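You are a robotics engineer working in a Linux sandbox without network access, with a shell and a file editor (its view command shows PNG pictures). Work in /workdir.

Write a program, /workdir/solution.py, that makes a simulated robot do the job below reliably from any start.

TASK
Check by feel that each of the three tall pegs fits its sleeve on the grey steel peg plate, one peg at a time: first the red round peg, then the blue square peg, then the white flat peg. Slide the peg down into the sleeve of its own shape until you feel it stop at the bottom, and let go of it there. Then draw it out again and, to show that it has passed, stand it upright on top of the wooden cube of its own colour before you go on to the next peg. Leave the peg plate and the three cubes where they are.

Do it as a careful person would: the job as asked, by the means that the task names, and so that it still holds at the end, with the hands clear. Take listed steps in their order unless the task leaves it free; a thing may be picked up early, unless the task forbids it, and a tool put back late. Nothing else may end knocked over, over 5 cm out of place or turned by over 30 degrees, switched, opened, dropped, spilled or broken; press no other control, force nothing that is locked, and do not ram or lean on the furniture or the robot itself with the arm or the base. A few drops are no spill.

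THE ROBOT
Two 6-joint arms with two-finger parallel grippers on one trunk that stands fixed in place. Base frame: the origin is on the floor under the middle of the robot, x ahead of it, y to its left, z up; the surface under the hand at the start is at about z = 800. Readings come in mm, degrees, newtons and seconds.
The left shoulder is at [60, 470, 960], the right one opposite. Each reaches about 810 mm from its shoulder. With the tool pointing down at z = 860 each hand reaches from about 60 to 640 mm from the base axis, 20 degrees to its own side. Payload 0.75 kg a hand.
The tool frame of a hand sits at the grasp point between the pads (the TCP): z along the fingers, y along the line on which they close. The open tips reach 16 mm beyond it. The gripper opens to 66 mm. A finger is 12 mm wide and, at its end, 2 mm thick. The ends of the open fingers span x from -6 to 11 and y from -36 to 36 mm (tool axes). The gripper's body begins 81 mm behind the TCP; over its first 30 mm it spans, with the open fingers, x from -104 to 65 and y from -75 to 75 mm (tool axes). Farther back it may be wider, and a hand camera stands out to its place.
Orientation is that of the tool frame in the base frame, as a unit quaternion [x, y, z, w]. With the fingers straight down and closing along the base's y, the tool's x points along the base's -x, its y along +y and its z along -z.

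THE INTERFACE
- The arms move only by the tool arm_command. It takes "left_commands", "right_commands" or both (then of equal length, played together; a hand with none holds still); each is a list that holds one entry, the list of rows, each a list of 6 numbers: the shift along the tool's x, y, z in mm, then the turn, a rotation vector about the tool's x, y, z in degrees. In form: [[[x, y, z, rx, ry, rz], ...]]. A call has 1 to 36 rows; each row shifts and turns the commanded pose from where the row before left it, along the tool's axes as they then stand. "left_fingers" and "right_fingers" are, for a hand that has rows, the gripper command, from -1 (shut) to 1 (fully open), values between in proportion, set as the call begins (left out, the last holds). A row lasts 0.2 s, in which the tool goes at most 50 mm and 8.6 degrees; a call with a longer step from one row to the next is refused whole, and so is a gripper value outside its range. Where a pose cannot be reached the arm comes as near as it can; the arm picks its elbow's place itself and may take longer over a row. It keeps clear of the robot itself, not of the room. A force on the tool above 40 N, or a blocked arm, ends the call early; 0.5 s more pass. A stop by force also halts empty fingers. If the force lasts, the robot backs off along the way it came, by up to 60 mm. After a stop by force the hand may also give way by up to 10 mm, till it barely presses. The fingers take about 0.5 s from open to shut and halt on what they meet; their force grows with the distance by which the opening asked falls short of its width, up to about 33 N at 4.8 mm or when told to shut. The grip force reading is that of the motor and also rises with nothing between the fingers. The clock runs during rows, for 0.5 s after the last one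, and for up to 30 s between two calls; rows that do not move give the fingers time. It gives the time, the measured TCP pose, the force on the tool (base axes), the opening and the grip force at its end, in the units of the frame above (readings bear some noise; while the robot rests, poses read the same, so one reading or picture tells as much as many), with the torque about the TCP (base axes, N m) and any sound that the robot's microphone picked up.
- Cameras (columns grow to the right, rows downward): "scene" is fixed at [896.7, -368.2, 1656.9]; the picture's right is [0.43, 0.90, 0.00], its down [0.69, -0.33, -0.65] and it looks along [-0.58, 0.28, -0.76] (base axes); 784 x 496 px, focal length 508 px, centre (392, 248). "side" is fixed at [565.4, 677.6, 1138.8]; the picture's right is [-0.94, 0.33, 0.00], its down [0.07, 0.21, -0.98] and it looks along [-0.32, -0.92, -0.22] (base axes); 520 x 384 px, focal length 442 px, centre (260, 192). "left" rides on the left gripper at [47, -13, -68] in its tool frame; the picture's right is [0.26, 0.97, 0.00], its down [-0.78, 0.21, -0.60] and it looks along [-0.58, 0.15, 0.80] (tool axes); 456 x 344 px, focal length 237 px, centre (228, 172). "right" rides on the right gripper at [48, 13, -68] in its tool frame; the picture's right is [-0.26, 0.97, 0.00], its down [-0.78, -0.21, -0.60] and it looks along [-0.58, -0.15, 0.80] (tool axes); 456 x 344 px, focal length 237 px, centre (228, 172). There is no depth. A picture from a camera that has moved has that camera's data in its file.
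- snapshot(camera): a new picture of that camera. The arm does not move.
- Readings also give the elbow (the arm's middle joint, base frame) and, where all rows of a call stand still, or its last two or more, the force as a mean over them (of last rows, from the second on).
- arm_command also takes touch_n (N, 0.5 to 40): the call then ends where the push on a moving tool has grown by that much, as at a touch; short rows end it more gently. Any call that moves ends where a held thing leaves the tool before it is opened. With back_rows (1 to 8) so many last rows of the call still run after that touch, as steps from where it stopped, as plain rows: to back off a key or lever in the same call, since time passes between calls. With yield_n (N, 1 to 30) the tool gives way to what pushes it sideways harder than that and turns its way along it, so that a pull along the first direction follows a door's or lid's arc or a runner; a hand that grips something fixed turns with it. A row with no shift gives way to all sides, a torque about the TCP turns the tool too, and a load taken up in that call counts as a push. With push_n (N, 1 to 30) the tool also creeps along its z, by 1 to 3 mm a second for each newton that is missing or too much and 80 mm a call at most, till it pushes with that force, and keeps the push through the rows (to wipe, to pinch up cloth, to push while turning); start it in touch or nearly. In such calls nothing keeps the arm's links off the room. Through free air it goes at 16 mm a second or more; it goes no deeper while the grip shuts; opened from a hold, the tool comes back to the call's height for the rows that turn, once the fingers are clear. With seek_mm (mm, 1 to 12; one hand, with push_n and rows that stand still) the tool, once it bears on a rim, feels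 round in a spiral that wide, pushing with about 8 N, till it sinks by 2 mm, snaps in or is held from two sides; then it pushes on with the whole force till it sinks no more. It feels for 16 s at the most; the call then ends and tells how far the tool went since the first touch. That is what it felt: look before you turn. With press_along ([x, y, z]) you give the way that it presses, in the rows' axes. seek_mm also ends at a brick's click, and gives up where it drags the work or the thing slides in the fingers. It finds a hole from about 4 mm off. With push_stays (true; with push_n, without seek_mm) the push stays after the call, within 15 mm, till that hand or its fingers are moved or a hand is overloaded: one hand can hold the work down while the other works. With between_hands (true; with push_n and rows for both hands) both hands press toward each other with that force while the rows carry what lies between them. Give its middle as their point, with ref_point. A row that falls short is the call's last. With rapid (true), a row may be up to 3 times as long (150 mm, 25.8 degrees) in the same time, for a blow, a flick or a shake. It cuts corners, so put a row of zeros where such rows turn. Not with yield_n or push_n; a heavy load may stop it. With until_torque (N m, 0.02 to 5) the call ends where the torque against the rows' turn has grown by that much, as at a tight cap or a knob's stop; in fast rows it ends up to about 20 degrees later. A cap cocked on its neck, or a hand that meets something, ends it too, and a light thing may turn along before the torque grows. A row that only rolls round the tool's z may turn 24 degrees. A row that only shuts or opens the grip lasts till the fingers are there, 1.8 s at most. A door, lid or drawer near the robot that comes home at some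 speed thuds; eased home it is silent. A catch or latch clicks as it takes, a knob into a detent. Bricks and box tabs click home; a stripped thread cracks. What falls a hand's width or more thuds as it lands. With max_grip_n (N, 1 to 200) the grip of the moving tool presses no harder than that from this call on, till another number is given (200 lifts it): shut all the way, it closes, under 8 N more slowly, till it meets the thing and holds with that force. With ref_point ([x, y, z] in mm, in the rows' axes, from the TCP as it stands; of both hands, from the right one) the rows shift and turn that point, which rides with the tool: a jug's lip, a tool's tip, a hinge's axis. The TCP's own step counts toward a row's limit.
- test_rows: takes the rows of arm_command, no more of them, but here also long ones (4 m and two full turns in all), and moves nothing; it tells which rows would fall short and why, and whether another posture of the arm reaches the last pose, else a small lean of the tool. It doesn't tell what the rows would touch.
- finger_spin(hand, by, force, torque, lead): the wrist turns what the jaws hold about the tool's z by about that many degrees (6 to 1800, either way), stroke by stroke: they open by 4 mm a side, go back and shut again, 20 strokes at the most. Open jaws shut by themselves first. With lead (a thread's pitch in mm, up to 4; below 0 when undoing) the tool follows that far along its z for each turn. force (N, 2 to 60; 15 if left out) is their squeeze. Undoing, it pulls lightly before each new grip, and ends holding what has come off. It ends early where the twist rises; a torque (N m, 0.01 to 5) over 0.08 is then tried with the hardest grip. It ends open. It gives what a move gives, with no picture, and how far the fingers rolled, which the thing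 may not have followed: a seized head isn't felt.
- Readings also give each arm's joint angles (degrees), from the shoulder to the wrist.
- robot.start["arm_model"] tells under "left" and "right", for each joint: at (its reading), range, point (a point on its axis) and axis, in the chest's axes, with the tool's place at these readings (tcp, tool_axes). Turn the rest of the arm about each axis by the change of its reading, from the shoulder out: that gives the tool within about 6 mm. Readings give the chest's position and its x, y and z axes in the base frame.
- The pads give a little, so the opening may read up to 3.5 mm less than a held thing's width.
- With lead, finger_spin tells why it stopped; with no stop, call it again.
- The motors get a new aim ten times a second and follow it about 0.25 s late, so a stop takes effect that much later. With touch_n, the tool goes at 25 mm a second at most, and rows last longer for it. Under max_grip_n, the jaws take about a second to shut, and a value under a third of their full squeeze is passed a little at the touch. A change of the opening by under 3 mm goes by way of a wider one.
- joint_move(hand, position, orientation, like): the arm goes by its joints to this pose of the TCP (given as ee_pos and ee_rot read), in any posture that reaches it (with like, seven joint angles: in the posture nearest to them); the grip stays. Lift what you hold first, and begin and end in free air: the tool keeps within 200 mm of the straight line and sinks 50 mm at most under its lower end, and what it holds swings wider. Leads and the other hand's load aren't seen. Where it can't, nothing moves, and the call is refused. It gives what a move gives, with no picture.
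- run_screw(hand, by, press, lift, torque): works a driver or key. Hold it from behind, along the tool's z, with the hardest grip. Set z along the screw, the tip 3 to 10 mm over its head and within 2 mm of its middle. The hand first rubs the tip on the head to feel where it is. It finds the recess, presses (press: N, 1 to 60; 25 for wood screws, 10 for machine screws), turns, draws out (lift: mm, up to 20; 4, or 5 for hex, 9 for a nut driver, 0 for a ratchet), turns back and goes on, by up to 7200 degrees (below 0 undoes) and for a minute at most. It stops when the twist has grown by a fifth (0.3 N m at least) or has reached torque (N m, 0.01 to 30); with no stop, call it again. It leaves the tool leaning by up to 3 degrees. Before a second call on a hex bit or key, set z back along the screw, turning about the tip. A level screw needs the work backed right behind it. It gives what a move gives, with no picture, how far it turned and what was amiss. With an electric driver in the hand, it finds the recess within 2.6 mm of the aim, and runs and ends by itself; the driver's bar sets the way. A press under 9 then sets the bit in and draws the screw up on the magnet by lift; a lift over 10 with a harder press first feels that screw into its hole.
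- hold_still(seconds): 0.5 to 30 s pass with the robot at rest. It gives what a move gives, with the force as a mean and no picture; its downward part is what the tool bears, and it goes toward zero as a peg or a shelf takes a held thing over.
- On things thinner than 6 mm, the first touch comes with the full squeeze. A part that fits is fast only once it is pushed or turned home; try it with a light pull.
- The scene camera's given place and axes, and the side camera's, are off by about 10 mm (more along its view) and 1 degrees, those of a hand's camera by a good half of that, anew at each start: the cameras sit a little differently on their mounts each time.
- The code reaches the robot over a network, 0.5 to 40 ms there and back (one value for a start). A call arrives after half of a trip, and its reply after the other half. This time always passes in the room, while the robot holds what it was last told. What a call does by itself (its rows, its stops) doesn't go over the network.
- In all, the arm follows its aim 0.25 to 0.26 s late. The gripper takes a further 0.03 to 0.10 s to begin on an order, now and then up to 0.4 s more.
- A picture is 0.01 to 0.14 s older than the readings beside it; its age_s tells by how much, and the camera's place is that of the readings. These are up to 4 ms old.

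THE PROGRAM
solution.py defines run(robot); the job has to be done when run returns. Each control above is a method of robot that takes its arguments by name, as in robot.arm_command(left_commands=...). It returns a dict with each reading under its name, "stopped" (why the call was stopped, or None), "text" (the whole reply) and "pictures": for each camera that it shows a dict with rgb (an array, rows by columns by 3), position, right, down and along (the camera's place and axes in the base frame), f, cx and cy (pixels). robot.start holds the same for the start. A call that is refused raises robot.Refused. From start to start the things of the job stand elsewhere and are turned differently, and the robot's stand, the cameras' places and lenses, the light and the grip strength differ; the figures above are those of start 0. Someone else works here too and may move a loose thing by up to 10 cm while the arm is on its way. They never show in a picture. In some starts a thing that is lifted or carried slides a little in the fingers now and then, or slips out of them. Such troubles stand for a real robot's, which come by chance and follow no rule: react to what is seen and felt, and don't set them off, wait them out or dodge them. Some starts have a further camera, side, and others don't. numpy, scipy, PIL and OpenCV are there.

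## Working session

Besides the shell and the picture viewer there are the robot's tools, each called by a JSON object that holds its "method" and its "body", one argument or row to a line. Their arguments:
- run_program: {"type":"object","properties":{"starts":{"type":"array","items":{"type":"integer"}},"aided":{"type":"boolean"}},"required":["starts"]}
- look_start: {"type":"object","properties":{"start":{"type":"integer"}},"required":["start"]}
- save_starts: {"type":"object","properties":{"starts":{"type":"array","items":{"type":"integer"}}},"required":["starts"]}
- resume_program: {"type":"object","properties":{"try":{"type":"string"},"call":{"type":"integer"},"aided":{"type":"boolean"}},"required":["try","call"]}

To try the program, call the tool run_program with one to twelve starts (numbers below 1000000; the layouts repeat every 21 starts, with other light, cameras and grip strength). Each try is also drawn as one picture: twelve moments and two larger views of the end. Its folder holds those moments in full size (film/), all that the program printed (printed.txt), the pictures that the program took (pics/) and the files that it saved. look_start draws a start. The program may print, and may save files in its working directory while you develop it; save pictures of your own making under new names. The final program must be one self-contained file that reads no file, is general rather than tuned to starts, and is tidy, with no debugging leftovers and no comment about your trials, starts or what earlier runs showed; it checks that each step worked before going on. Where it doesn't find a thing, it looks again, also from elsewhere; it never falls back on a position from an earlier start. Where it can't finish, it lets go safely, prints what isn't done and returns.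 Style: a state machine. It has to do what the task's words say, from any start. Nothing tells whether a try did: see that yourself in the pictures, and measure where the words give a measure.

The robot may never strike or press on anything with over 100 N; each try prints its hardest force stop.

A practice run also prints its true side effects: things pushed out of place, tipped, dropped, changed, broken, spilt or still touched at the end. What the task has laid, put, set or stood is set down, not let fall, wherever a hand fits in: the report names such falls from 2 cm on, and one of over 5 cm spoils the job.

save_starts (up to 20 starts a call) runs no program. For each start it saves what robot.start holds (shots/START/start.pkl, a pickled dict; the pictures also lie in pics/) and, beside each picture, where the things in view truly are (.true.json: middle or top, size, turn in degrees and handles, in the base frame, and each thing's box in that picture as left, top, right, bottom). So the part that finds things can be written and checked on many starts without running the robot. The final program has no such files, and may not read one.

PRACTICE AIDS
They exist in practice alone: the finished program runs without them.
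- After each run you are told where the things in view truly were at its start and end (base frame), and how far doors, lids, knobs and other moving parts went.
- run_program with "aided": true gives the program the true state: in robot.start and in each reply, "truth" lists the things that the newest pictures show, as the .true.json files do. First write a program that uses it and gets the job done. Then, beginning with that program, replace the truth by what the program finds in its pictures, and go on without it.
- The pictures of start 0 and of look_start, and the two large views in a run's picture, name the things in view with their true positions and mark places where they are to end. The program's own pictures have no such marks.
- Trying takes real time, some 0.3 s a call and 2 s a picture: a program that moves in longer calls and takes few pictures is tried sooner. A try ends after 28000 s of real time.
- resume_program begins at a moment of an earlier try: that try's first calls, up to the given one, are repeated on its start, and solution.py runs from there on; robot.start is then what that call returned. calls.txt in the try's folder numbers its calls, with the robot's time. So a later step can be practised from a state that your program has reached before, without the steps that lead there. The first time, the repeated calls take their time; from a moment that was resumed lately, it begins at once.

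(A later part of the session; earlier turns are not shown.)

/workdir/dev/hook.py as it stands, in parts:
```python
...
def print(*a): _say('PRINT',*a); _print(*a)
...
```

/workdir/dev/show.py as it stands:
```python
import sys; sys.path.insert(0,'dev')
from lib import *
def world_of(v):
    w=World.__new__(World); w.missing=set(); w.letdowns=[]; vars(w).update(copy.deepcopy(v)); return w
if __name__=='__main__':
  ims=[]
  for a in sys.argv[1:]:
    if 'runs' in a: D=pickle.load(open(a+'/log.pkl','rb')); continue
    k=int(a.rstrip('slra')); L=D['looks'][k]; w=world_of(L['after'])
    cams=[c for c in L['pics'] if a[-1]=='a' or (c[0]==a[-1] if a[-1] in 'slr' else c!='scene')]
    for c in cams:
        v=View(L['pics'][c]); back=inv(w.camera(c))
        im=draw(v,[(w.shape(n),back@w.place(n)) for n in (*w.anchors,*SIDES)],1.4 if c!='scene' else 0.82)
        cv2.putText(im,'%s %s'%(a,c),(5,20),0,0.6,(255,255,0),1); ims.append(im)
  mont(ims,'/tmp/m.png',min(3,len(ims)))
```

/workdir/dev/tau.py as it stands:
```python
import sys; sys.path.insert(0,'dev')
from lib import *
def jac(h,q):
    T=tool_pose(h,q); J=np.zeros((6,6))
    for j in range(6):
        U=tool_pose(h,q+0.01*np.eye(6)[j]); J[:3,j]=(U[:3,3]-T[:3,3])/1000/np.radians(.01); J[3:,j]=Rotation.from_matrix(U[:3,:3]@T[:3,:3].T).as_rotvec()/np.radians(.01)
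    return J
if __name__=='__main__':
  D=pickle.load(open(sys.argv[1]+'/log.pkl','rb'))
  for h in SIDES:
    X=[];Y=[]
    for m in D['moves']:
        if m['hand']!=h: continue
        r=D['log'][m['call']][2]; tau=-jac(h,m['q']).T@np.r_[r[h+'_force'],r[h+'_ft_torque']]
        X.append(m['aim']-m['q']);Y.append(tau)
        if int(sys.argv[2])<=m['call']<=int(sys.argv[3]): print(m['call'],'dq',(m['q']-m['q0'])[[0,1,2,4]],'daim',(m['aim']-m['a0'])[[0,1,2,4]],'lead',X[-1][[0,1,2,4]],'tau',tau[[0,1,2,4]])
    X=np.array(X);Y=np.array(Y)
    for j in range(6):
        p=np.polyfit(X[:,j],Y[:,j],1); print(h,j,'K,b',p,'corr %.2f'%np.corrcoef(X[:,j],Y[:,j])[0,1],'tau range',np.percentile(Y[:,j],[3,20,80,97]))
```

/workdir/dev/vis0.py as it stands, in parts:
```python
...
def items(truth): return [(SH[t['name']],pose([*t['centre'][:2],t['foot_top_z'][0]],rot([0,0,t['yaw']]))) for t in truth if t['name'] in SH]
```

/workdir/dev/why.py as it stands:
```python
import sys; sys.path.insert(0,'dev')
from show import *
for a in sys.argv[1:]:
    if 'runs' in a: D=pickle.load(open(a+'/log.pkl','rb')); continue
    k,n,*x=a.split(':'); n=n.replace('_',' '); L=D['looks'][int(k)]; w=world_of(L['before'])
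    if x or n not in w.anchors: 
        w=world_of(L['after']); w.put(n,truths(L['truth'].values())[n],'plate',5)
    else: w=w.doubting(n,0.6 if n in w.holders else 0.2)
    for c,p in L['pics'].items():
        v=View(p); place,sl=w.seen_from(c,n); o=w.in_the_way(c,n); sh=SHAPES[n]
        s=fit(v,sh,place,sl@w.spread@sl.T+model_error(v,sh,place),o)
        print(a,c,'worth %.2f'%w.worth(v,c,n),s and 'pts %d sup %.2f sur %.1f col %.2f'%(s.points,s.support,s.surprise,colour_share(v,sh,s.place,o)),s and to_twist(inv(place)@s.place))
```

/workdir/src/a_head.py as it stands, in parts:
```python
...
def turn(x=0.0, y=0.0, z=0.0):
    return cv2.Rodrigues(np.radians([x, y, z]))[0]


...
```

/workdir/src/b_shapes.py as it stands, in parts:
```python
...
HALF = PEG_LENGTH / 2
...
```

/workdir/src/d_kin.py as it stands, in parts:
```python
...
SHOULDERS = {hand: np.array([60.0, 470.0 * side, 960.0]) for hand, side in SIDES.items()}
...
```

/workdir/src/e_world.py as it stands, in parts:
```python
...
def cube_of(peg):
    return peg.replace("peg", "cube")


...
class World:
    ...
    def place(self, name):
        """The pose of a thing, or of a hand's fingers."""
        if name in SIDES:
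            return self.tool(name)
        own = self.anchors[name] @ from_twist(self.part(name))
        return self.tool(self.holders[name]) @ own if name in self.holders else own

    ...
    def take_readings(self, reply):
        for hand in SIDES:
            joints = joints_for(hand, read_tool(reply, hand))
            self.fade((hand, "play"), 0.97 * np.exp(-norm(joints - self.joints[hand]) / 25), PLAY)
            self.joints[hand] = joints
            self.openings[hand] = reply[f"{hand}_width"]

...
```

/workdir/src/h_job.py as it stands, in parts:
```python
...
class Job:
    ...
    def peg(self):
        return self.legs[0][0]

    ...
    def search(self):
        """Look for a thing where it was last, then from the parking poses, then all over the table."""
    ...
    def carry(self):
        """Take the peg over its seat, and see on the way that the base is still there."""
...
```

View /tmp/m.png

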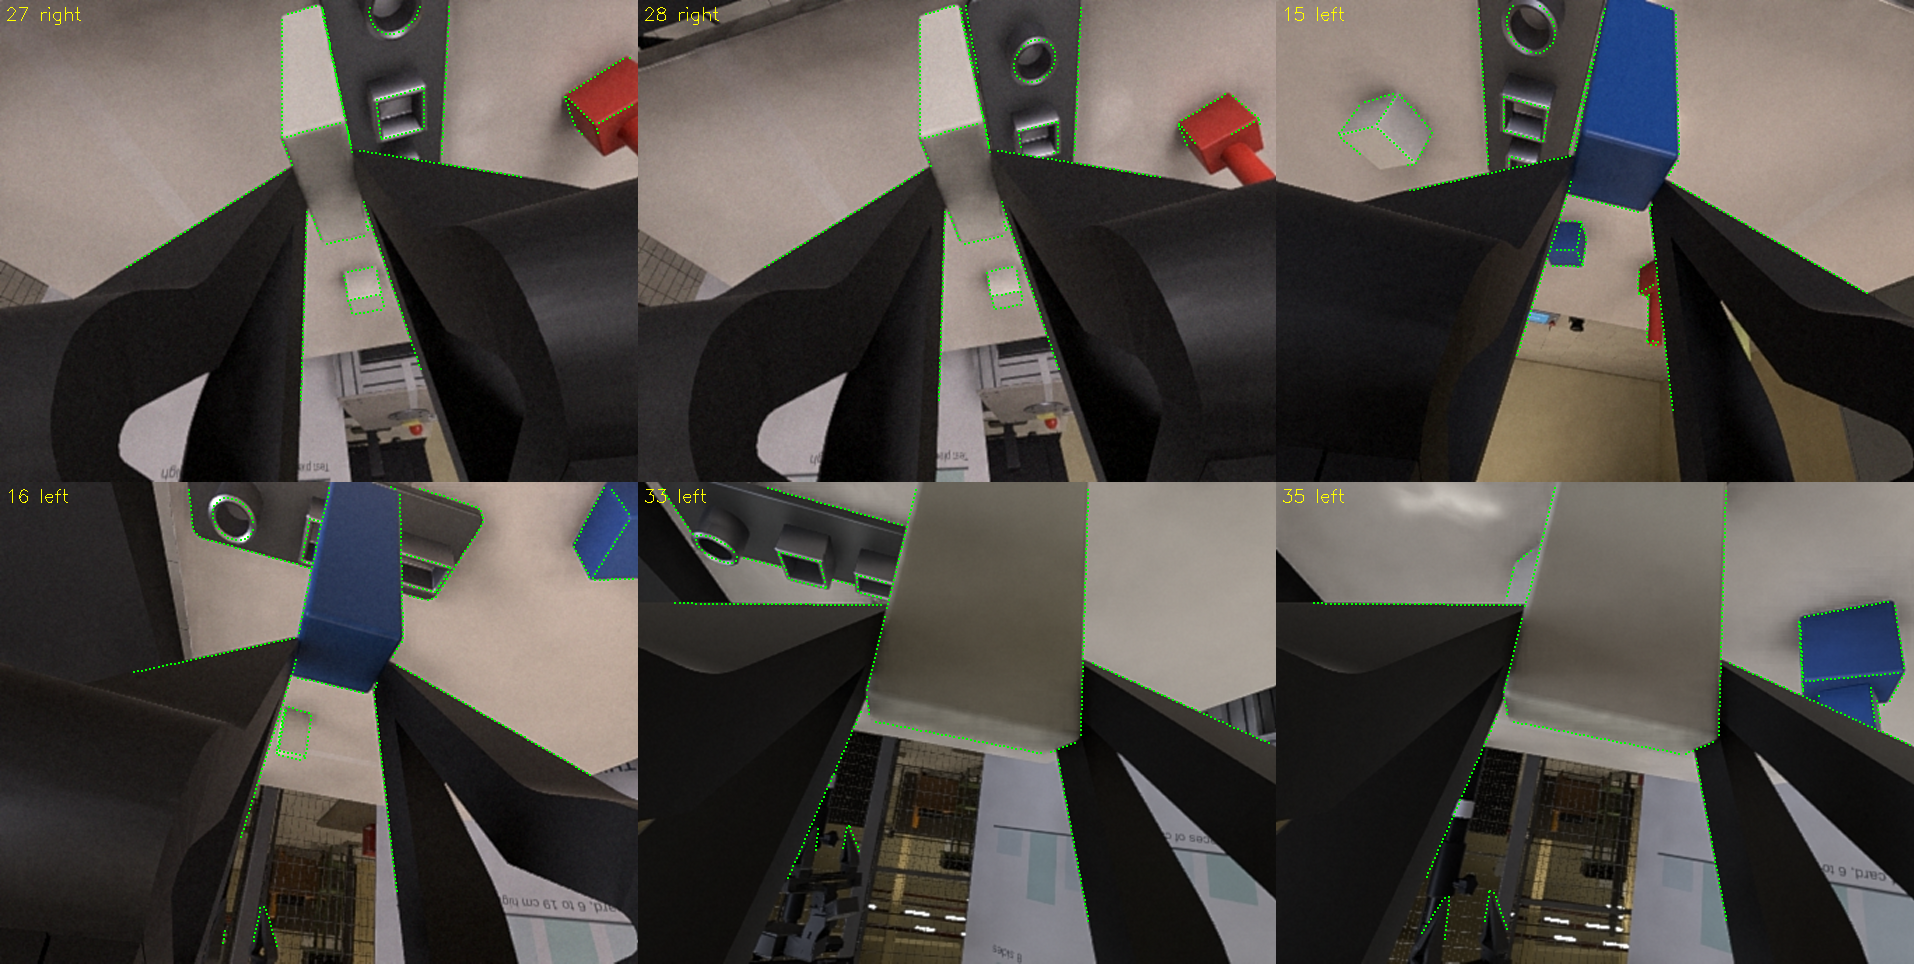

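```bash
cd /workdir && export OMP_NUM_THREADS=1 && tail -32 runs/009_start9/trace.txt | cut -c1-175 | head -29; grep -h "look#3[12]" runs/009_start12/trace.txt | cut -c1-150; python3 dev/why.py runs/009_start12 32:blue_peg runs/008_start2 37:white_cube; python3 dev/show.py runs/009_start12 32a runs/008_start2 37s
```

```text
== LIFT call 217 cpu 80 [('white peg', 'white cube')]
     218 l to [447.4 209.  916.1] err [-1.1  0.  -1. ] [-0.07 -0.02  0.22  0.02 -0.09  0.18] F [0.2, -0.6, -9.6] w 39.9
== PLAN call 218 cpu 80 [('white peg', 'white cube')]
   plan left tilt 30 w 41 base white cube cost 4.8 seat [583.1  45.6 882.2]
== CARRY call 218 cpu 80 [('white peg', 'white cube')]
     219 l to [501.7 146.5 999. ] err [ 0.2 -0.2  0.6] [ 0.03  0.02 -0.15 -0.16  0.11 -0.04] F [-0.1, 1.6, 4.2] w 39.9
   look#36 1s  white cube [ 0.9  0.9 -0.3] ['0.47/0.62'] | white peg [-0.1  0.2 -0. ] ['0.59/0.63']
     222 l to [583.3  45.1 938.3] err [-0.4 -0.2 -7. ] [-0.02  1.06 -1.   -0.18  0.82  0.21] F [-5.7, 6.7, 1.6] w 39.9
== ALIGN call 222 cpu 81 [('white peg', 'white cube')]
     223 l to [583.6  45.2 924.3] err [-0.2 -0.4 -5.1] [-0.04  1.21 -1.68 -0.14  1.36  0.16] F [23.2, -21.1, 2.2] w 39.9
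   look#37 0s  white cube [ 0.7  1.  -0.4] ['0.28/0.37'] | white peg [0.5 0.7 0.5] ['0.53/0.62']
     226 l to [583.6  45.4 915.3] err [ 0.1  0.  -7.9] [ 0.04  0.76 -0.14 -0.1  -0.09  0.12] F [27.5, -25.2, -0.7] w 39.9
   look#38 1s  white cube [ 0.8  1.1 -0.3] ['0.19/0.32', '0.22/0.32', '0.24/0.32'] | white peg [ 0.   0.3 -0.1] ['0.53/0.62']
     229 l to [583.6  45.4 911.3] err [ 0.   0.2 -3.8] [-0.    0.38 -0.09  0.07  0.03  0.07] F [14.8, -13.1, -2.7] w 39.9
     230 l to [583.6  45.4 911.3] err [-0.1  0.3 -3.6] [ 0.02  0.42 -0.26 -0.03  0.24  0.15] F [10.0, -8.1, -3.4] w 39.9
     231 l to [583.6  45.4 911.3] err [ 0.   0.2 -3.2] [ 0.    0.37 -0.18  0.05  0.13  0.1 ] F [10.5, -9.3, -3.6] w 39.9
     232 l to [583.6  45.4 911.3] err [-0.5  0.  -3.8] [-0.04  0.09  0.52  0.13 -0.46 -0.16] F [26.7, -23.9, 0.2] w 39.9
== LOWER call 232 cpu 82 [('white peg', 'white cube')]
     233 l to [583.6  45.4 905.5] err [ 0.1 -0.4  2.3] [-0.04 -0.03 -0.33  0.07  0.26 -0.03] F [23.6, -22.1, 1.2] w 39.9
     234 l to [583.6  45.6 903.5] err [ 0.4 -1.   4.1] [-0.   -0.4   0.18 -0.08 -0.41  0.13] F [24.3, -21.5, 2.9] w 39.9
     235 l to [583.3  45.9 901.5] err [ 0.6 -0.9  5.9] [ 0.04 -0.43 -0.11 -0.25 -0.13  0.25] F [20.1, -20.6, 7.2] w 39.9
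     236 l to [583.1  46.2 899.5] err [ 1.1 -0.5  7.6] [ 0.02 -0.24 -0.84 -0.06  0.63  0.03] F [2.8, -2.9, 8.8] w 39.9
== RELEASE call 236 cpu 82 [('white peg', 'white cube')]
     239 l to [557.7  58.6 966.8] err [-0.9  1.2 -2.7] [-0.01  0.15  0.02  0.08  0.48 -0.05] F [6.6, -4.6, -4.7] w 65.9
== CHECK call 239 cpu 82 [('white peg', 'white cube')]
   look#39 1s  white peg [ 0.6  0.4 -0.2] ['0.49/0.83', '0.44/0.83', '0.46/0.83']
PRINT The white peg stands on the white cube.
== PLAN call 241 cpu 84 []
== FINISH call 241 cpu 84 []
   look#31 2s  plate [-2.2  1.8 -0.6] ['0.08/0.08'] | white peg [-1.2  0.5 -1. ] ['0.69/0.70']
   look#32 3s  missing {'blue peg'} plate [-2.   1.2 -0.6] ['0.08/0.08'] | white peg [-1.8  0.9 -1. ] ['0.69/0.70']
32:blue_peg scene worth 0.00 None NoneTraceback (most recent call last):
  File "/workdir/dev/why.py", line 12, in <module>
    print(a,c,'worth %.2f'%w.worth(v,c,n),s and 'pts %d sup %.2f sur %.1f col %.2f'%(s.points,s.support,s.surprise,colour_share(v,sh,s.place,o)),s and to_twist(inv(place)@s.place))
                                                                                     ^^^^^^^^
AttributeError: 'Sighting' object has no attribute 'points'
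```

View /tmp/m.png

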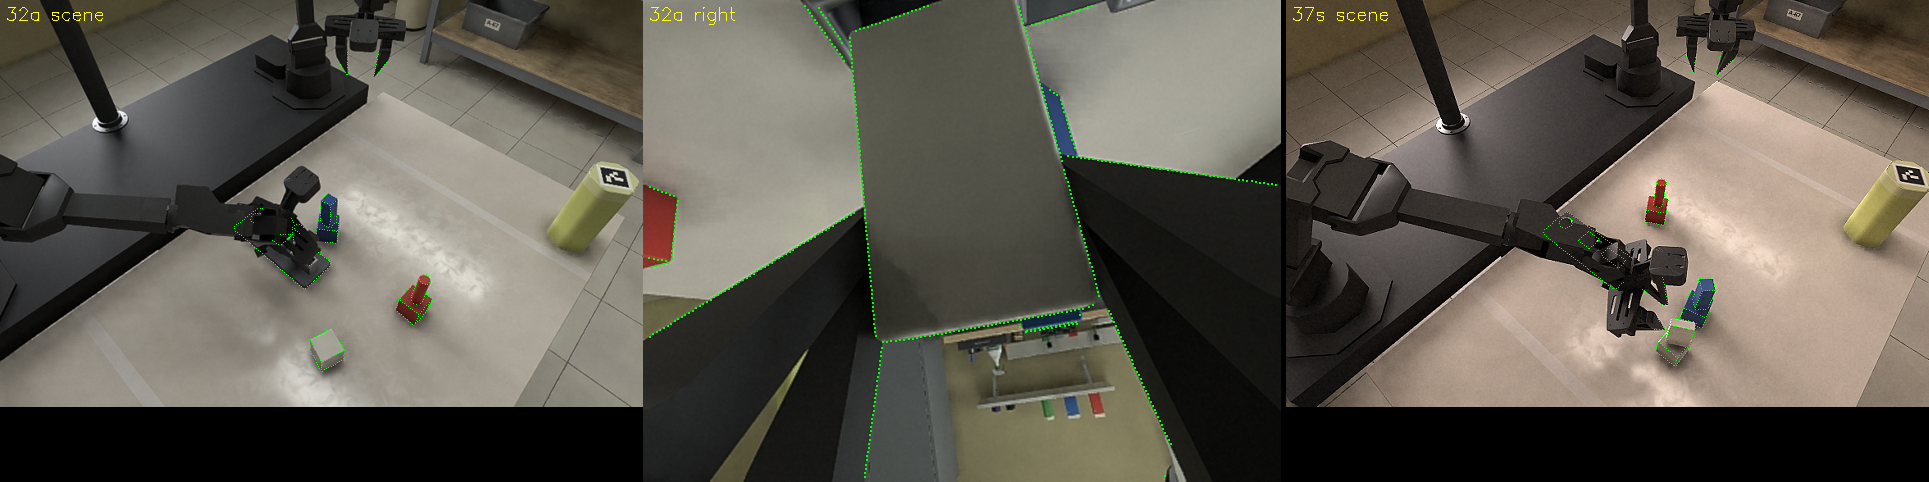

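```bash
cd /workdir && export OMP_NUM_THREADS=1 && sed -i "s/'pts %d sup/'sup/; s/(s.points,s.support/(s.support/" dev/why.py && cat > dev/rel.py <<'E'
import sys,pickle,re; sys.path.insert(0,'dev')
from show import *
np.set_printoptions(precision=1)
for r in sys.argv[1:]:
    D=pickle.load(open(r+'/log.pkl','rb')); T=open(r+'/trace.txt').read().split('\n'); k=None
    for i,l in enumerate(T):
        m=re.search(r'look#(\d+)',l)
        if m: k=int(m.group(1))
        if l.startswith('   plan'): pl=l.split()
        if l.startswith('== RELEASE') and "cube'" in l:
            L=D['looks'][k]; w=world_of(L['after']); peg,h=next(iter(w.holders.items())); c=int(l.split()[3]); o=[]
            C=w.place(cube_of(peg))[:3,3]; R=turn(z=np.degrees(np.arctan2(*(C-SHOULDERS[h])[1::-1])))
            t=D['looks'][k+1]['truth']; t0=L['truth']
            for j in (c-3,c,c+1,c+2):
                if D['log'][j][0]!='arm_command': continue
                w.take_readings(D['log'][j][2]); P=w.place(peg); o.append(np.r_[(carry(P,(0,0,-HALF))-C-(0,0,22.5))@R,np.degrees(P[:3,2]@R[:,0])][[0,2,3]])
            f=lambda t:((np.array(t[peg]['centre'])-t[cube_of(peg)]['centre'])@R)[:2] if cube_of(peg) in t and peg in t else None
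            print(r[-7:],peg[:3],pl[3],pl[5],*o,'true',f(t0),f(t))
print(D['log'][c][2]['pictures'].keys())
E
python3 dev/rel.py runs/009_start{9,5,17,18} runs/008_start8
```

```text
_start9 red -0 21 [ 0.   1.6 -0.1] [ 2.   0.7 -0.8] [ 2.3  1.3 -0.9] [ 2.5  0.9 -1. ] true [1.9 0.5] [1.  0.3]
_start9 blu 15 25 [ 1.4  0.9 -0.7] [ 2.8 -0.2 -1.5] [ 3.1  0.1 -1.6] [ 3.   0.2 -1.5] true [-0.6  0.8] [2.2 0.5]
_start9 whi 30 41 [ 0.3  1.4 -0.6] [ 0.5  0.7 -1. ] [ 3.2  9.3 -1.6] [ 3.4  9.3 -1.6] true [-0.6  0.8] [ 7.7 -1.5]
_start5 red 30 21 [ 1.5  0.3 -0.6] [ 3.  -0.6 -1.5] [ 3.  -0.2 -1.5] [ 2.9 -0.2 -1.5] true [-0.9 -0.4] [ 2.7 -0.9]
_start5 blu -0 25 [-0.1  1.2 -0.4] [ 1.2 -0.8 -0.7] [ 1.6 -0.3 -0.8] [ 1.7 -0.1 -0.8] true [ 1.2 -1.6] [ 1.4 -0.2]
_start5 whi 38 41 [ 1.2 -0.2 -0.7] [ 2.2 -0.4 -1.4] [ 2.5  0.1 -1.6] [ 2.8  0.2 -1.6] true [-0.8  0.5] [3.6 0. ]
start17 red 15 21 [ 0.5  0.5 -0.2] [ 3.6  0.  -1.3] [ 3.5  0.6 -1.3] [ 5.   1.1 -1.7] true [ 1.2 -0.7] [ 3.7 -2.1]
start17 blu 15 25 [ 1.5  0.3 -0.7] [ 3.5 -0.2 -1.4] [ 3.7  0.  -1.5] [ 3.7  0.1 -1.5] true [ 0.5 -0.8] [ 2.8 -0.6]
start17 whi 23 15 [ 1.1  0.4 -0.4] [ 3.1 -0.  -1.5] [ 3.2  0.2 -1.5] [ 3.2  0.2 -1.5] true [ 0.8 -0.6] [ 3.  -0.9]
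start18 red -0 21 [0.4 2.7 0.1] [ 1.4  0.6 -0.4] [ 1.6  0.9 -0.5] [ 1.5  0.8 -0.5] true [0.9 0.5] [ 1.4 -0.4]
start18 blu 15 25 [-0.3  0.5 -0.5] [ 3.6 -0.  -1.5] [ 3.6  0.3 -1.5] [ 3.7  0.4 -1.5] true [0. 0.] [ 3.6 -0.3]
start18 whi 30 15 [ 0.4 -0.1 -0.1] [ 4.  -0.6 -1.2] [ 4.4 -0.3 -1.4] [ 4.8 -0.1 -1.5] true [0. 0.] [ 2.8 -0.1]
_start8 red -0 21 [-0.7  2.3  0.3] [ 3.   1.5 -0.5] [ 2.4  2.3 -0.4] [ 3.1  2.1 -0.5] true [ 0.3 -1. ] [ 2.2 -0.4]
_start8 blu 30 25 [0.6 1.  0.5] [ 3.6  0.7 -0.3] [ 3.8  1.  -0.5] [ 3.5  1.  -0.4] true [ 2.1 -0.9] [5.  0.3]
_start8 whi 38 15 [0.9 1.9 0.4] [ 3.3  1.4 -0.7] [ 3.3  1.5 -0.7] [ 2.9  1.6 -0.6] true [1.3 1.5] [3.5 0.9]
dict_keys([])
```

```bash
cd /workdir && export OMP_NUM_THREADS=1 && python3 dev/tau.py runs/009_start9 219 239 | head -12 | cut -c1-150; python3 - <<'E'
import pickle
D=pickle.load(open('runs/009_start9/log.pkl','rb'))
for c in (235,236,237,238):
    n,k,r=D['log'][c]; print(c,k['left_commands'][0][0],r['left_joint angles'],r['left_ee_pos'],r['left_force'],r['left_width'],r['clock'])
print([m['leads'].round(2).tolist() for m in D['moves'] if m['call']==236])
E
```

```text
219 dq [-15.51   0.33 -17.4   -4.91] daim [-15.76   2.35 -16.69  -5.39] lead [-0.13  0.18  0.38 -0.49] tau [-0.7   2.15  1.21  0.  ]
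222 dq [ -3.    34.87 -47.81  13.88] daim [ -2.96  33.83 -46.62  13.14] lead [-0.09 -0.86  1.58 -1.23] tau [-1.06  0.5  -1.08 -1.71]
223 dq [-0.03  0.14  2.04 -2.08] daim [ 0.02 -2.18  2.89 -2.8 ] lead [-0.04 -3.18  2.43 -1.95] tau [0.84 2.38 5.84 5.26]
226 dq [ 0.06 -0.49  3.33 -3.23] daim [ 0.05 -0.21  1.96 -1.95] lead [-0.04 -2.9   1.06 -0.67] tau [1.12 1.1  6.22 5.98]
229 dq [-0.03 -0.29  0.62 -0.5 ] daim [-0.08 -0.08  0.61 -0.6 ] lead [-0.09 -2.7   1.05 -0.77] tau [ 0.48 -0.61  2.77  3.32]
230 dq [ 0.02  0.05 -0.17  0.21] daim [-0.   -0.09  0.02 -0.01] lead [-0.11 -2.84  1.24 -0.98] tau [-0.06 -1.35  1.3   2.15]
231 dq [-0.02 -0.06  0.08 -0.11] daim [-0.   -0.11  0.06 -0.06] lead [-0.09 -2.88  1.23 -0.94] tau [ 0.34 -1.45  1.41  2.32]
232 dq [-0.04 -0.27  0.7  -0.59] daim [-0.   -0.08  0.05 -0.03] lead [-0.05 -2.69  0.57 -0.38] tau [0.85 1.75 6.52 5.91]
233 dq [-0.   -0.01  0.04 -0.28] daim [ 0.1   0.12  0.6  -0.81] lead [ 0.05 -2.57  1.13 -0.91] tau [1.19 2.13 6.16 5.3 ]
234 dq [ 0.04 -0.37  0.9  -1.06] daim [ 0.12  0.1   0.55 -0.45] lead [ 0.13 -2.1   0.78 -0.31] tau [0.54 3.25 6.88 5.39]
235 dq [ 0.06 -0.15  0.31 -0.2 ] daim [ 0.04  0.99  0.6  -0.11] lead [ 0.11 -0.96  1.07 -0.22] tau [1.9  6.03 8.01 5.31]
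236 dq [-0.01  0.11 -0.21  0.31] daim [-0.09  0.93  0.52 -0.48] lead [ 0.03 -0.14  1.8  -1.01] tau [0.19 5.75 3.89 1.15]
235 [7.27929, 0.52822, 8.48551, -0.25675, 0.96262, 0.16207] [42.5, 52.2, 0.0, 42.0, -11.3, 54.1, 16.8] [581.2, 35.1, 908.6] [20.1, -20.6, 7.2] 39.9 352.2
236 [4.46135, -0.9815, 6.35363, -0.03896, 0.46169, 0.34167] [42.5, 52.2, 0.0, 42.0, -11.5, 54.1, 17.0] [581.4, 35.8, 908.3] [2.8, -2.9, 8.8] 39.9 353.8
237 [-16.08453, -0.03645, -18.21135, 0.47347, -2.0157, -0.32348] [42.5, 52.1, 0.0, 40.7, -11.3, 55.0, 16.8] [582.7, 34.1, 916.9] [-23.4, 20.6, -4.7] 39.9 354.9
238 [0.0, 0.0, -0.0, 0.0, -0.0, 0.0] [42.5, 52.1, 0.0, 40.6, -11.2, 55.0, 16.8] [582.7, 33.9, 916.9] [-7.9, 6.4, -0.6] 65.9 356.6
[[[-0.08, -2.6, 0.08, -0.47, -0.72, -0.03], [0.2, -0.38, 0.96, -0.13, -0.28, 0.41]]]/workdir/dev/tau.py:19: RankWarning: Polyfit may be poorly conditioned
  p=np.polyfit(X[:,j],Y[:,j],1); print(h,j,'K,b',p,'corr %.2f'%np.corrcoef(X[:,j],Y[:,j])[0,1],'tau range',np.percentile(Y[:,j],[3,20,80,97]))
numpy/lib/_function_base_impl.py:3057: RuntimeWarning: Degrees of freedom <= 0 for slice
  c = cov(x, y, rowvar, dtype=dtype)
numpy/lib/_function_base_impl.py:2914: RuntimeWarning: divide by zero encountered in divide
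  c *= np.true_divide(1, fact)
numpy/lib/_function_base_impl.py:2914: RuntimeWarning: invalid value encountered in multiply
  c *= np.true_divide(1, fact)
/workdir/dev/tau.py:19: RankWarning: Polyfit may be poorly conditioned
  p=np.polyfit(X[:,j],Y[:,j],1); print(h,j,'K,b',p,'corr %.2f'%np.corrcoef(X[:,j],Y[:,j])[0,1],'tau range',np.percentile(Y[:,j],[3,20,80,97]))
/workdir/dev/tau.py:19: RankWarning: Polyfit may be poorly conditioned
  p=np.polyfit(X[:,j],Y[:,j],1); print(h,j,'K,b',p,'corr %.2f'%np.corrcoef(X[:,j],Y[:,j])[0,1],'tau range',np.percentile(Y[:,j],[3,20,80,97]))
/workdir/dev/tau.py:19: RankWarning: Polyfit may be poorly conditioned
  p=np.polyfit(X[:,j],Y[:,j],1); print(h,j,'K,b',p,'corr %.2f'%np.corrcoef(X[:,j],Y[:,j])[0,1],'tau range',np.percentile(Y[:,j],[3,20,80,97]))
/workdir/dev/tau.py:19: RankWarning: Polyfit may be poorly conditioned
  p=np.polyfit(X[:,j],Y[:,j],1); print(h,j,'K,b',p,'corr %.2f'%np.corrcoef(X[:,j],Y[:,j])[0,1],'tau range',np.percentile(Y[:,j],[3,20,80,97]))
/workdir/dev/tau.py:19: RankWarning: Polyfit may be poorly conditioned
  p=np.polyfit(X[:,j],Y[:,j],1); print(h,j,'K,b',p,'corr %.2f'%np.corrcoef(X[:,j],Y[:,j])[0,1],'tau range',np.percentile(Y[:,j],[3,20,80,97]))
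```

```bash
cd /workdir && grep -h "^[12] " runs/005_start16/trace.txt | cut -c1-150 | sed -n '1,44p'
```

```text
1  0.40 [-0.05  0.13  0.28  0.07 -0.50 -0.07] [ 0.0  0.2  0.2  0.0 -0.5  0.0] [341.2, 59.4, 925.8] [0.9, -2.6, 6.7] [0.28, 0.23, 0.05]
1  0.80 [-0.01  0.48  0.38 -0.00 -0.61 -0.01] [ 0.0  0.6  0.2  0.0 -0.5  0.0] [341.1, 59.8, 922.2] [1.8, -2.5, 5.6] [0.11, 0.1, -0.02]
1  1.20 [-0.06  0.81  0.35  0.04 -0.49 -0.08] [ 0.0  0.9  0.2  0.0 -0.5  0.0] [340.6, 60.0, 919.5] [2.0, -1.7, 4.8] [0.01, 0.09, -0.01]
1  1.60 [-0.04  1.29  0.66  0.07 -0.61  0.03] [ 0.0  1.3  0.5  0.0 -0.5  0.0] [340.0, 61.4, 913.7] [-3.2, 5.4, 1.5] [-0.3, -0.15, -0.03]
1  2.00 [-0.04  1.77  0.61 -0.07 -0.33  0.18] [ 0.0  1.8  0.5  0.0 -0.3  0.0] [339.0, 62.1, 909.7] [-3.7, 8.1, 0.4] [-0.29, -0.15, -0.06]
1  1.60 [-0.05  1.80  0.54 -0.01 -0.13  0.14] [ 0.0  1.8  0.5  0.0 -0.2  0.0] [338.8, 62.4, 909.8] [-4.7, 8.3, -0.5] [-0.32, -0.13, -0.01]
1  1.20 [-0.05  1.81  0.51  0.10 -0.06  0.01] [ 0.0  1.8  0.5 -0.1 -0.1  0.0] [339.1, 62.7, 909.8] [0.2, 0.4, -0.9] [0.01, 0.16, 0.02]
1  0.80 [-0.05  1.86  0.41 -0.07  0.04  0.17] [ 0.0  1.8  0.5  0.1 -0.1 -0.1] [338.7, 62.3, 909.9] [0.5, -0.6, -2.7] [0.08, -0.07, 0.02]
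1  0.40 [-0.06  1.77  0.53  0.16 -0.14 -0.07] [ 0.0  1.8  0.5 -0.1 -0.1  0.0] [339.3, 62.6, 910.1] [5.9, -6.4, -2.2] [0.14, 0.17, 0.0]
1  0.00 [-0.05  1.70  0.60  0.06 -0.45 -0.04] [ 0.0  1.7  0.5  0.0 -0.4  0.0] [339.5, 61.8, 910.4] [12.0, -17.7, -1.2] [0.4, 0.11, -0.02]
1 -0.40 [-0.03  1.57  0.71 -0.00 -0.33  0.01] [ 0.0  1.7  0.5  0.0 -0.2  0.0] [339.0, 62.5, 910.9] [2.2, -3.1, -7.7] [-0.26, -0.28, -0.03]
1 -0.80 [-0.06  1.07  0.56  0.00 -0.19  0.29] [ 0.0  1.1  0.5  0.0 -0.2 -0.3] [339.2, 61.8, 916.0] [6.9, -10.0, -3.9] [0.14, -0.03, -0.01]
1 -1.20 [-0.06  0.73  0.64 -0.10 -0.24  0.33] [ 0.0  0.8  0.5  0.1 -0.1 -0.3] [339.0, 61.6, 918.5] [2.7, -4.1, -7.5] [-0.26, -0.27, -0.02]
1 -1.60 [-0.05  0.15  0.63 -0.08 -0.43  0.33] [ 0.0  0.2  0.5  0.2 -0.3 -0.3] [339.7, 60.8, 923.6] [10.2, -14.8, -0.6] [0.37, 0.1, -0.04]
1 -2.00 [-0.06 -0.11  0.63  0.04 -0.36  0.18] [ 0.0 -0.1  0.5 -0.1 -0.3 -0.1] [339.9, 61.0, 925.9] [8.3, -11.7, -2.0] [0.0, 0.12, 0.0]
1 -2.40 [-0.06 -0.56  0.70  0.00 -0.39  0.19] [ 0.0 -0.5  0.5  0.0 -0.3 -0.1] [339.8, 60.9, 929.4] [9.9, -14.2, -1.3] [0.36, 0.1, -0.06]
1 -2.80 [-0.05 -0.75  0.51 -0.05 -0.17  0.23] [ 0.0 -0.8  0.5  0.0 -0.2 -0.1] [339.9, 60.7, 932.0] [4.7, -6.5, -6.4] [-0.23, -0.32, -0.07]
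1 -3.20 [-0.06 -1.54  0.72 -0.08 -0.52  0.27] [ 0.0 -1.5  0.6  0.1 -0.4 -0.1] [340.0, 60.1, 937.8] [12.0, -16.7, 1.3] [0.38, 0.16, -0.02]
1 -2.80 [-0.08 -1.53  0.76  0.09 -0.37  0.10] [ 0.0 -1.5  0.6 -0.1 -0.3 -0.1] [339.9, 60.9, 937.4] [1.3, -1.5, -4.7] [-0.37, -0.15, 0.0]
1 -2.40 [-0.11 -1.55  0.80  0.15 -0.48  0.05] [ 0.0 -1.5  0.6 -0.1 -0.4 -0.1] [340.0, 60.7, 937.5] [5.1, -6.4, 1.3] [0.28, 0.27, 0.02]
1 -2.00 [-0.11 -1.57  0.74 -0.12 -0.41  0.09] [ 0.0 -1.5  0.6  0.1 -0.4 -0.1] [339.3, 60.2, 937.9] [-2.7, 2.9, -1.9] [-0.04, -0.13, 0.01]
1 -1.60 [-0.11 -1.58  0.73 -0.12 -0.39  0.09] [ 0.1 -1.5  0.6  0.1 -0.3 -0.1] [339.3, 60.2, 938.0] [-7.1, 11.0, -2.8] [-0.29, -0.12, -0.04]
1 -1.20 [-0.12 -1.54  0.75 -0.12 -0.45  0.08] [ 0.1 -1.5  0.6  0.1 -0.4 -0.1] [339.3, 60.1, 937.6] [-2.5, 4.2, 1.5] [-0.36, -0.15, 0.0]
1 -0.80 [-0.12 -1.36  0.78 -0.07 -0.50  0.06] [ 0.1 -1.3  0.7  0.1 -0.4 -0.1] [339.4, 60.2, 935.9] [-1.3, 2.2, 2.8] [0.23, 0.25, 0.06]
1 -0.40 [-0.12 -0.83  0.85 -0.09 -0.59  0.06] [ 0.1 -0.8  0.7  0.1 -0.4 -0.1] [339.2, 60.4, 931.0] [-4.0, 5.3, 1.4] [-0.27, -0.18, 0.0]
1  0.00 [-0.13 -0.71  0.79 -0.03 -0.50  0.03] [ 0.1 -0.7  0.7  0.1 -0.5 -0.1] [339.2, 60.5, 930.2] [1.9, -2.5, 6.9] [0.29, 0.25, 0.0]
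2  0.20 [ 0.01  0.24  0.12 -0.07  0.00  0.03] [ 0.0  0.3  0.0  0.0  0.1  0.0] [338.7, 61.0, 927.5] [-0.9, 1.6, 2.8] [-0.17, -0.12, -0.01]
2  0.40 [-0.03  0.32  0.08 -0.01  0.10 -0.03] [ 0.0  0.4  0.1  0.0  0.1  0.0] [338.4, 61.1, 926.9] [0.2, 0.6, 3.8] [0.01, 0.03, -0.04]
2  0.60 [-0.03  0.55  0.05 -0.03  0.43 -0.07] [ 0.0  0.5  0.2  0.0  0.3  0.0] [337.8, 62.0, 925.0] [-2.1, 4.7, 1.7] [-0.34, -0.18, -0.03]
2  0.80 [-0.01  0.52  0.20 -0.04  0.30  0.10] [ 0.0  0.6  0.2  0.0  0.3  0.0] [337.7, 62.3, 924.5] [-0.1, 1.9, 3.7] [-0.03, 0.0, -0.01]
2  1.00 [ 0.00  0.54  0.68 -0.10  0.16  0.14] [ 0.0  0.6  0.6  0.0  0.2  0.0] [336.6, 63.8, 921.8] [1.3, -0.2, 3.0] [-0.07, 0.0, -0.02]
2  0.80 [-0.01  0.54  0.72 -0.10  0.13  0.13] [ 0.0  0.6  0.6  0.0  0.2  0.0] [336.5, 63.8, 921.6] [-4.1, 7.2, 0.1] [-0.34, -0.14, -0.02]
2  0.60 [ 0.00  0.55  0.70 -0.10  0.13  0.14] [ 0.0  0.6  0.6  0.0  0.2  0.0] [336.6, 63.8, 921.6] [-5.0, 6.7, 0.3] [-0.1, 0.08, 0.0]
2  0.40 [ 0.01  0.56  0.61 -0.11  0.21  0.14] [ 0.0  0.6  0.5  0.0  0.3  0.0] [336.7, 63.7, 922.0] [-9.4, 15.1, -3.2] [-0.35, -0.17, 0.03]
2  0.20 [-0.03  0.59  0.52  0.07  0.23  0.05] [ 0.0  0.7  0.5 -0.1  0.3  0.1] [337.1, 63.5, 922.2] [-6.2, 11.4, -1.9] [0.07, 0.16, 0.01]
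2  0.00 [-0.02  0.63  0.26  0.01  0.29  0.07] [ 0.0  0.7  0.3 -0.1  0.3  0.1] [337.6, 62.6, 923.2] [-8.8, 14.5, -3.7] [-0.27, -0.08, -0.02]
2 -0.20 [-0.01  0.62  0.26  0.07  0.21  0.06] [ 0.0  0.7  0.2 -0.2  0.3  0.1] [338.0, 62.5, 923.4] [-8.1, 12.7, -3.2] [-0.09, 0.06, -0.01]
2 -0.40 [-0.06  0.64 -0.35  0.15  0.43 -0.11] [ 0.0  0.7 -0.4 -0.2  0.5  0.2] [339.1, 60.6, 926.4] [-9.8, 15.7, -3.7] [-0.34, -0.15, 0.05]
2 -0.60 [-0.05  0.71 -0.57 -0.13  0.57 -0.01] [ 0.0  0.7 -0.4  0.1  0.4  0.1] [338.7, 59.7, 926.9] [-6.9, 12.0, -0.7] [0.3, 0.06, 0.02]
2 -0.80 [-0.03  0.60 -0.77 -0.05  0.27 -0.01] [ 0.0  0.7 -0.9  0.0  0.4  0.1] [340.2, 58.2, 929.1] [-9.9, 15.5, -3.1] [-0.24, -0.09, 0.03]
2 -1.00 [-0.07  0.65 -0.95  0.12  0.35 -0.10] [ 0.0  0.7 -1.0 -0.1  0.5  0.1] [340.7, 57.9, 929.6] [-7.1, 12.6, -1.9] [0.24, 0.25, 0.0]
2 -1.20 [-0.06  0.73 -1.25  0.06  0.43 -0.07] [ 0.0  0.8 -1.2 -0.1  0.5  0.1] [341.3, 56.9, 930.6] [-10.5, 14.6, -2.8] [-0.23, -0.06, 0.01]
2 -1.40 [-0.05  0.75 -1.36  0.11  0.41  0.02] [ 0.0  0.8 -1.4 -0.2  0.5  0.2] [341.8, 56.6, 931.0] [-9.3, 14.7, -2.5] [-0.05, 0.06, 0.0]
2 -1.60 [-0.06  0.79 -1.49  0.12  0.50  0.01] [ 0.1  0.8 -1.4 -0.2  0.5  0.2] [341.9, 56.3, 931.3] [-8.1, 12.0, -3.5] [-0.33, -0.1, 0.02]
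```

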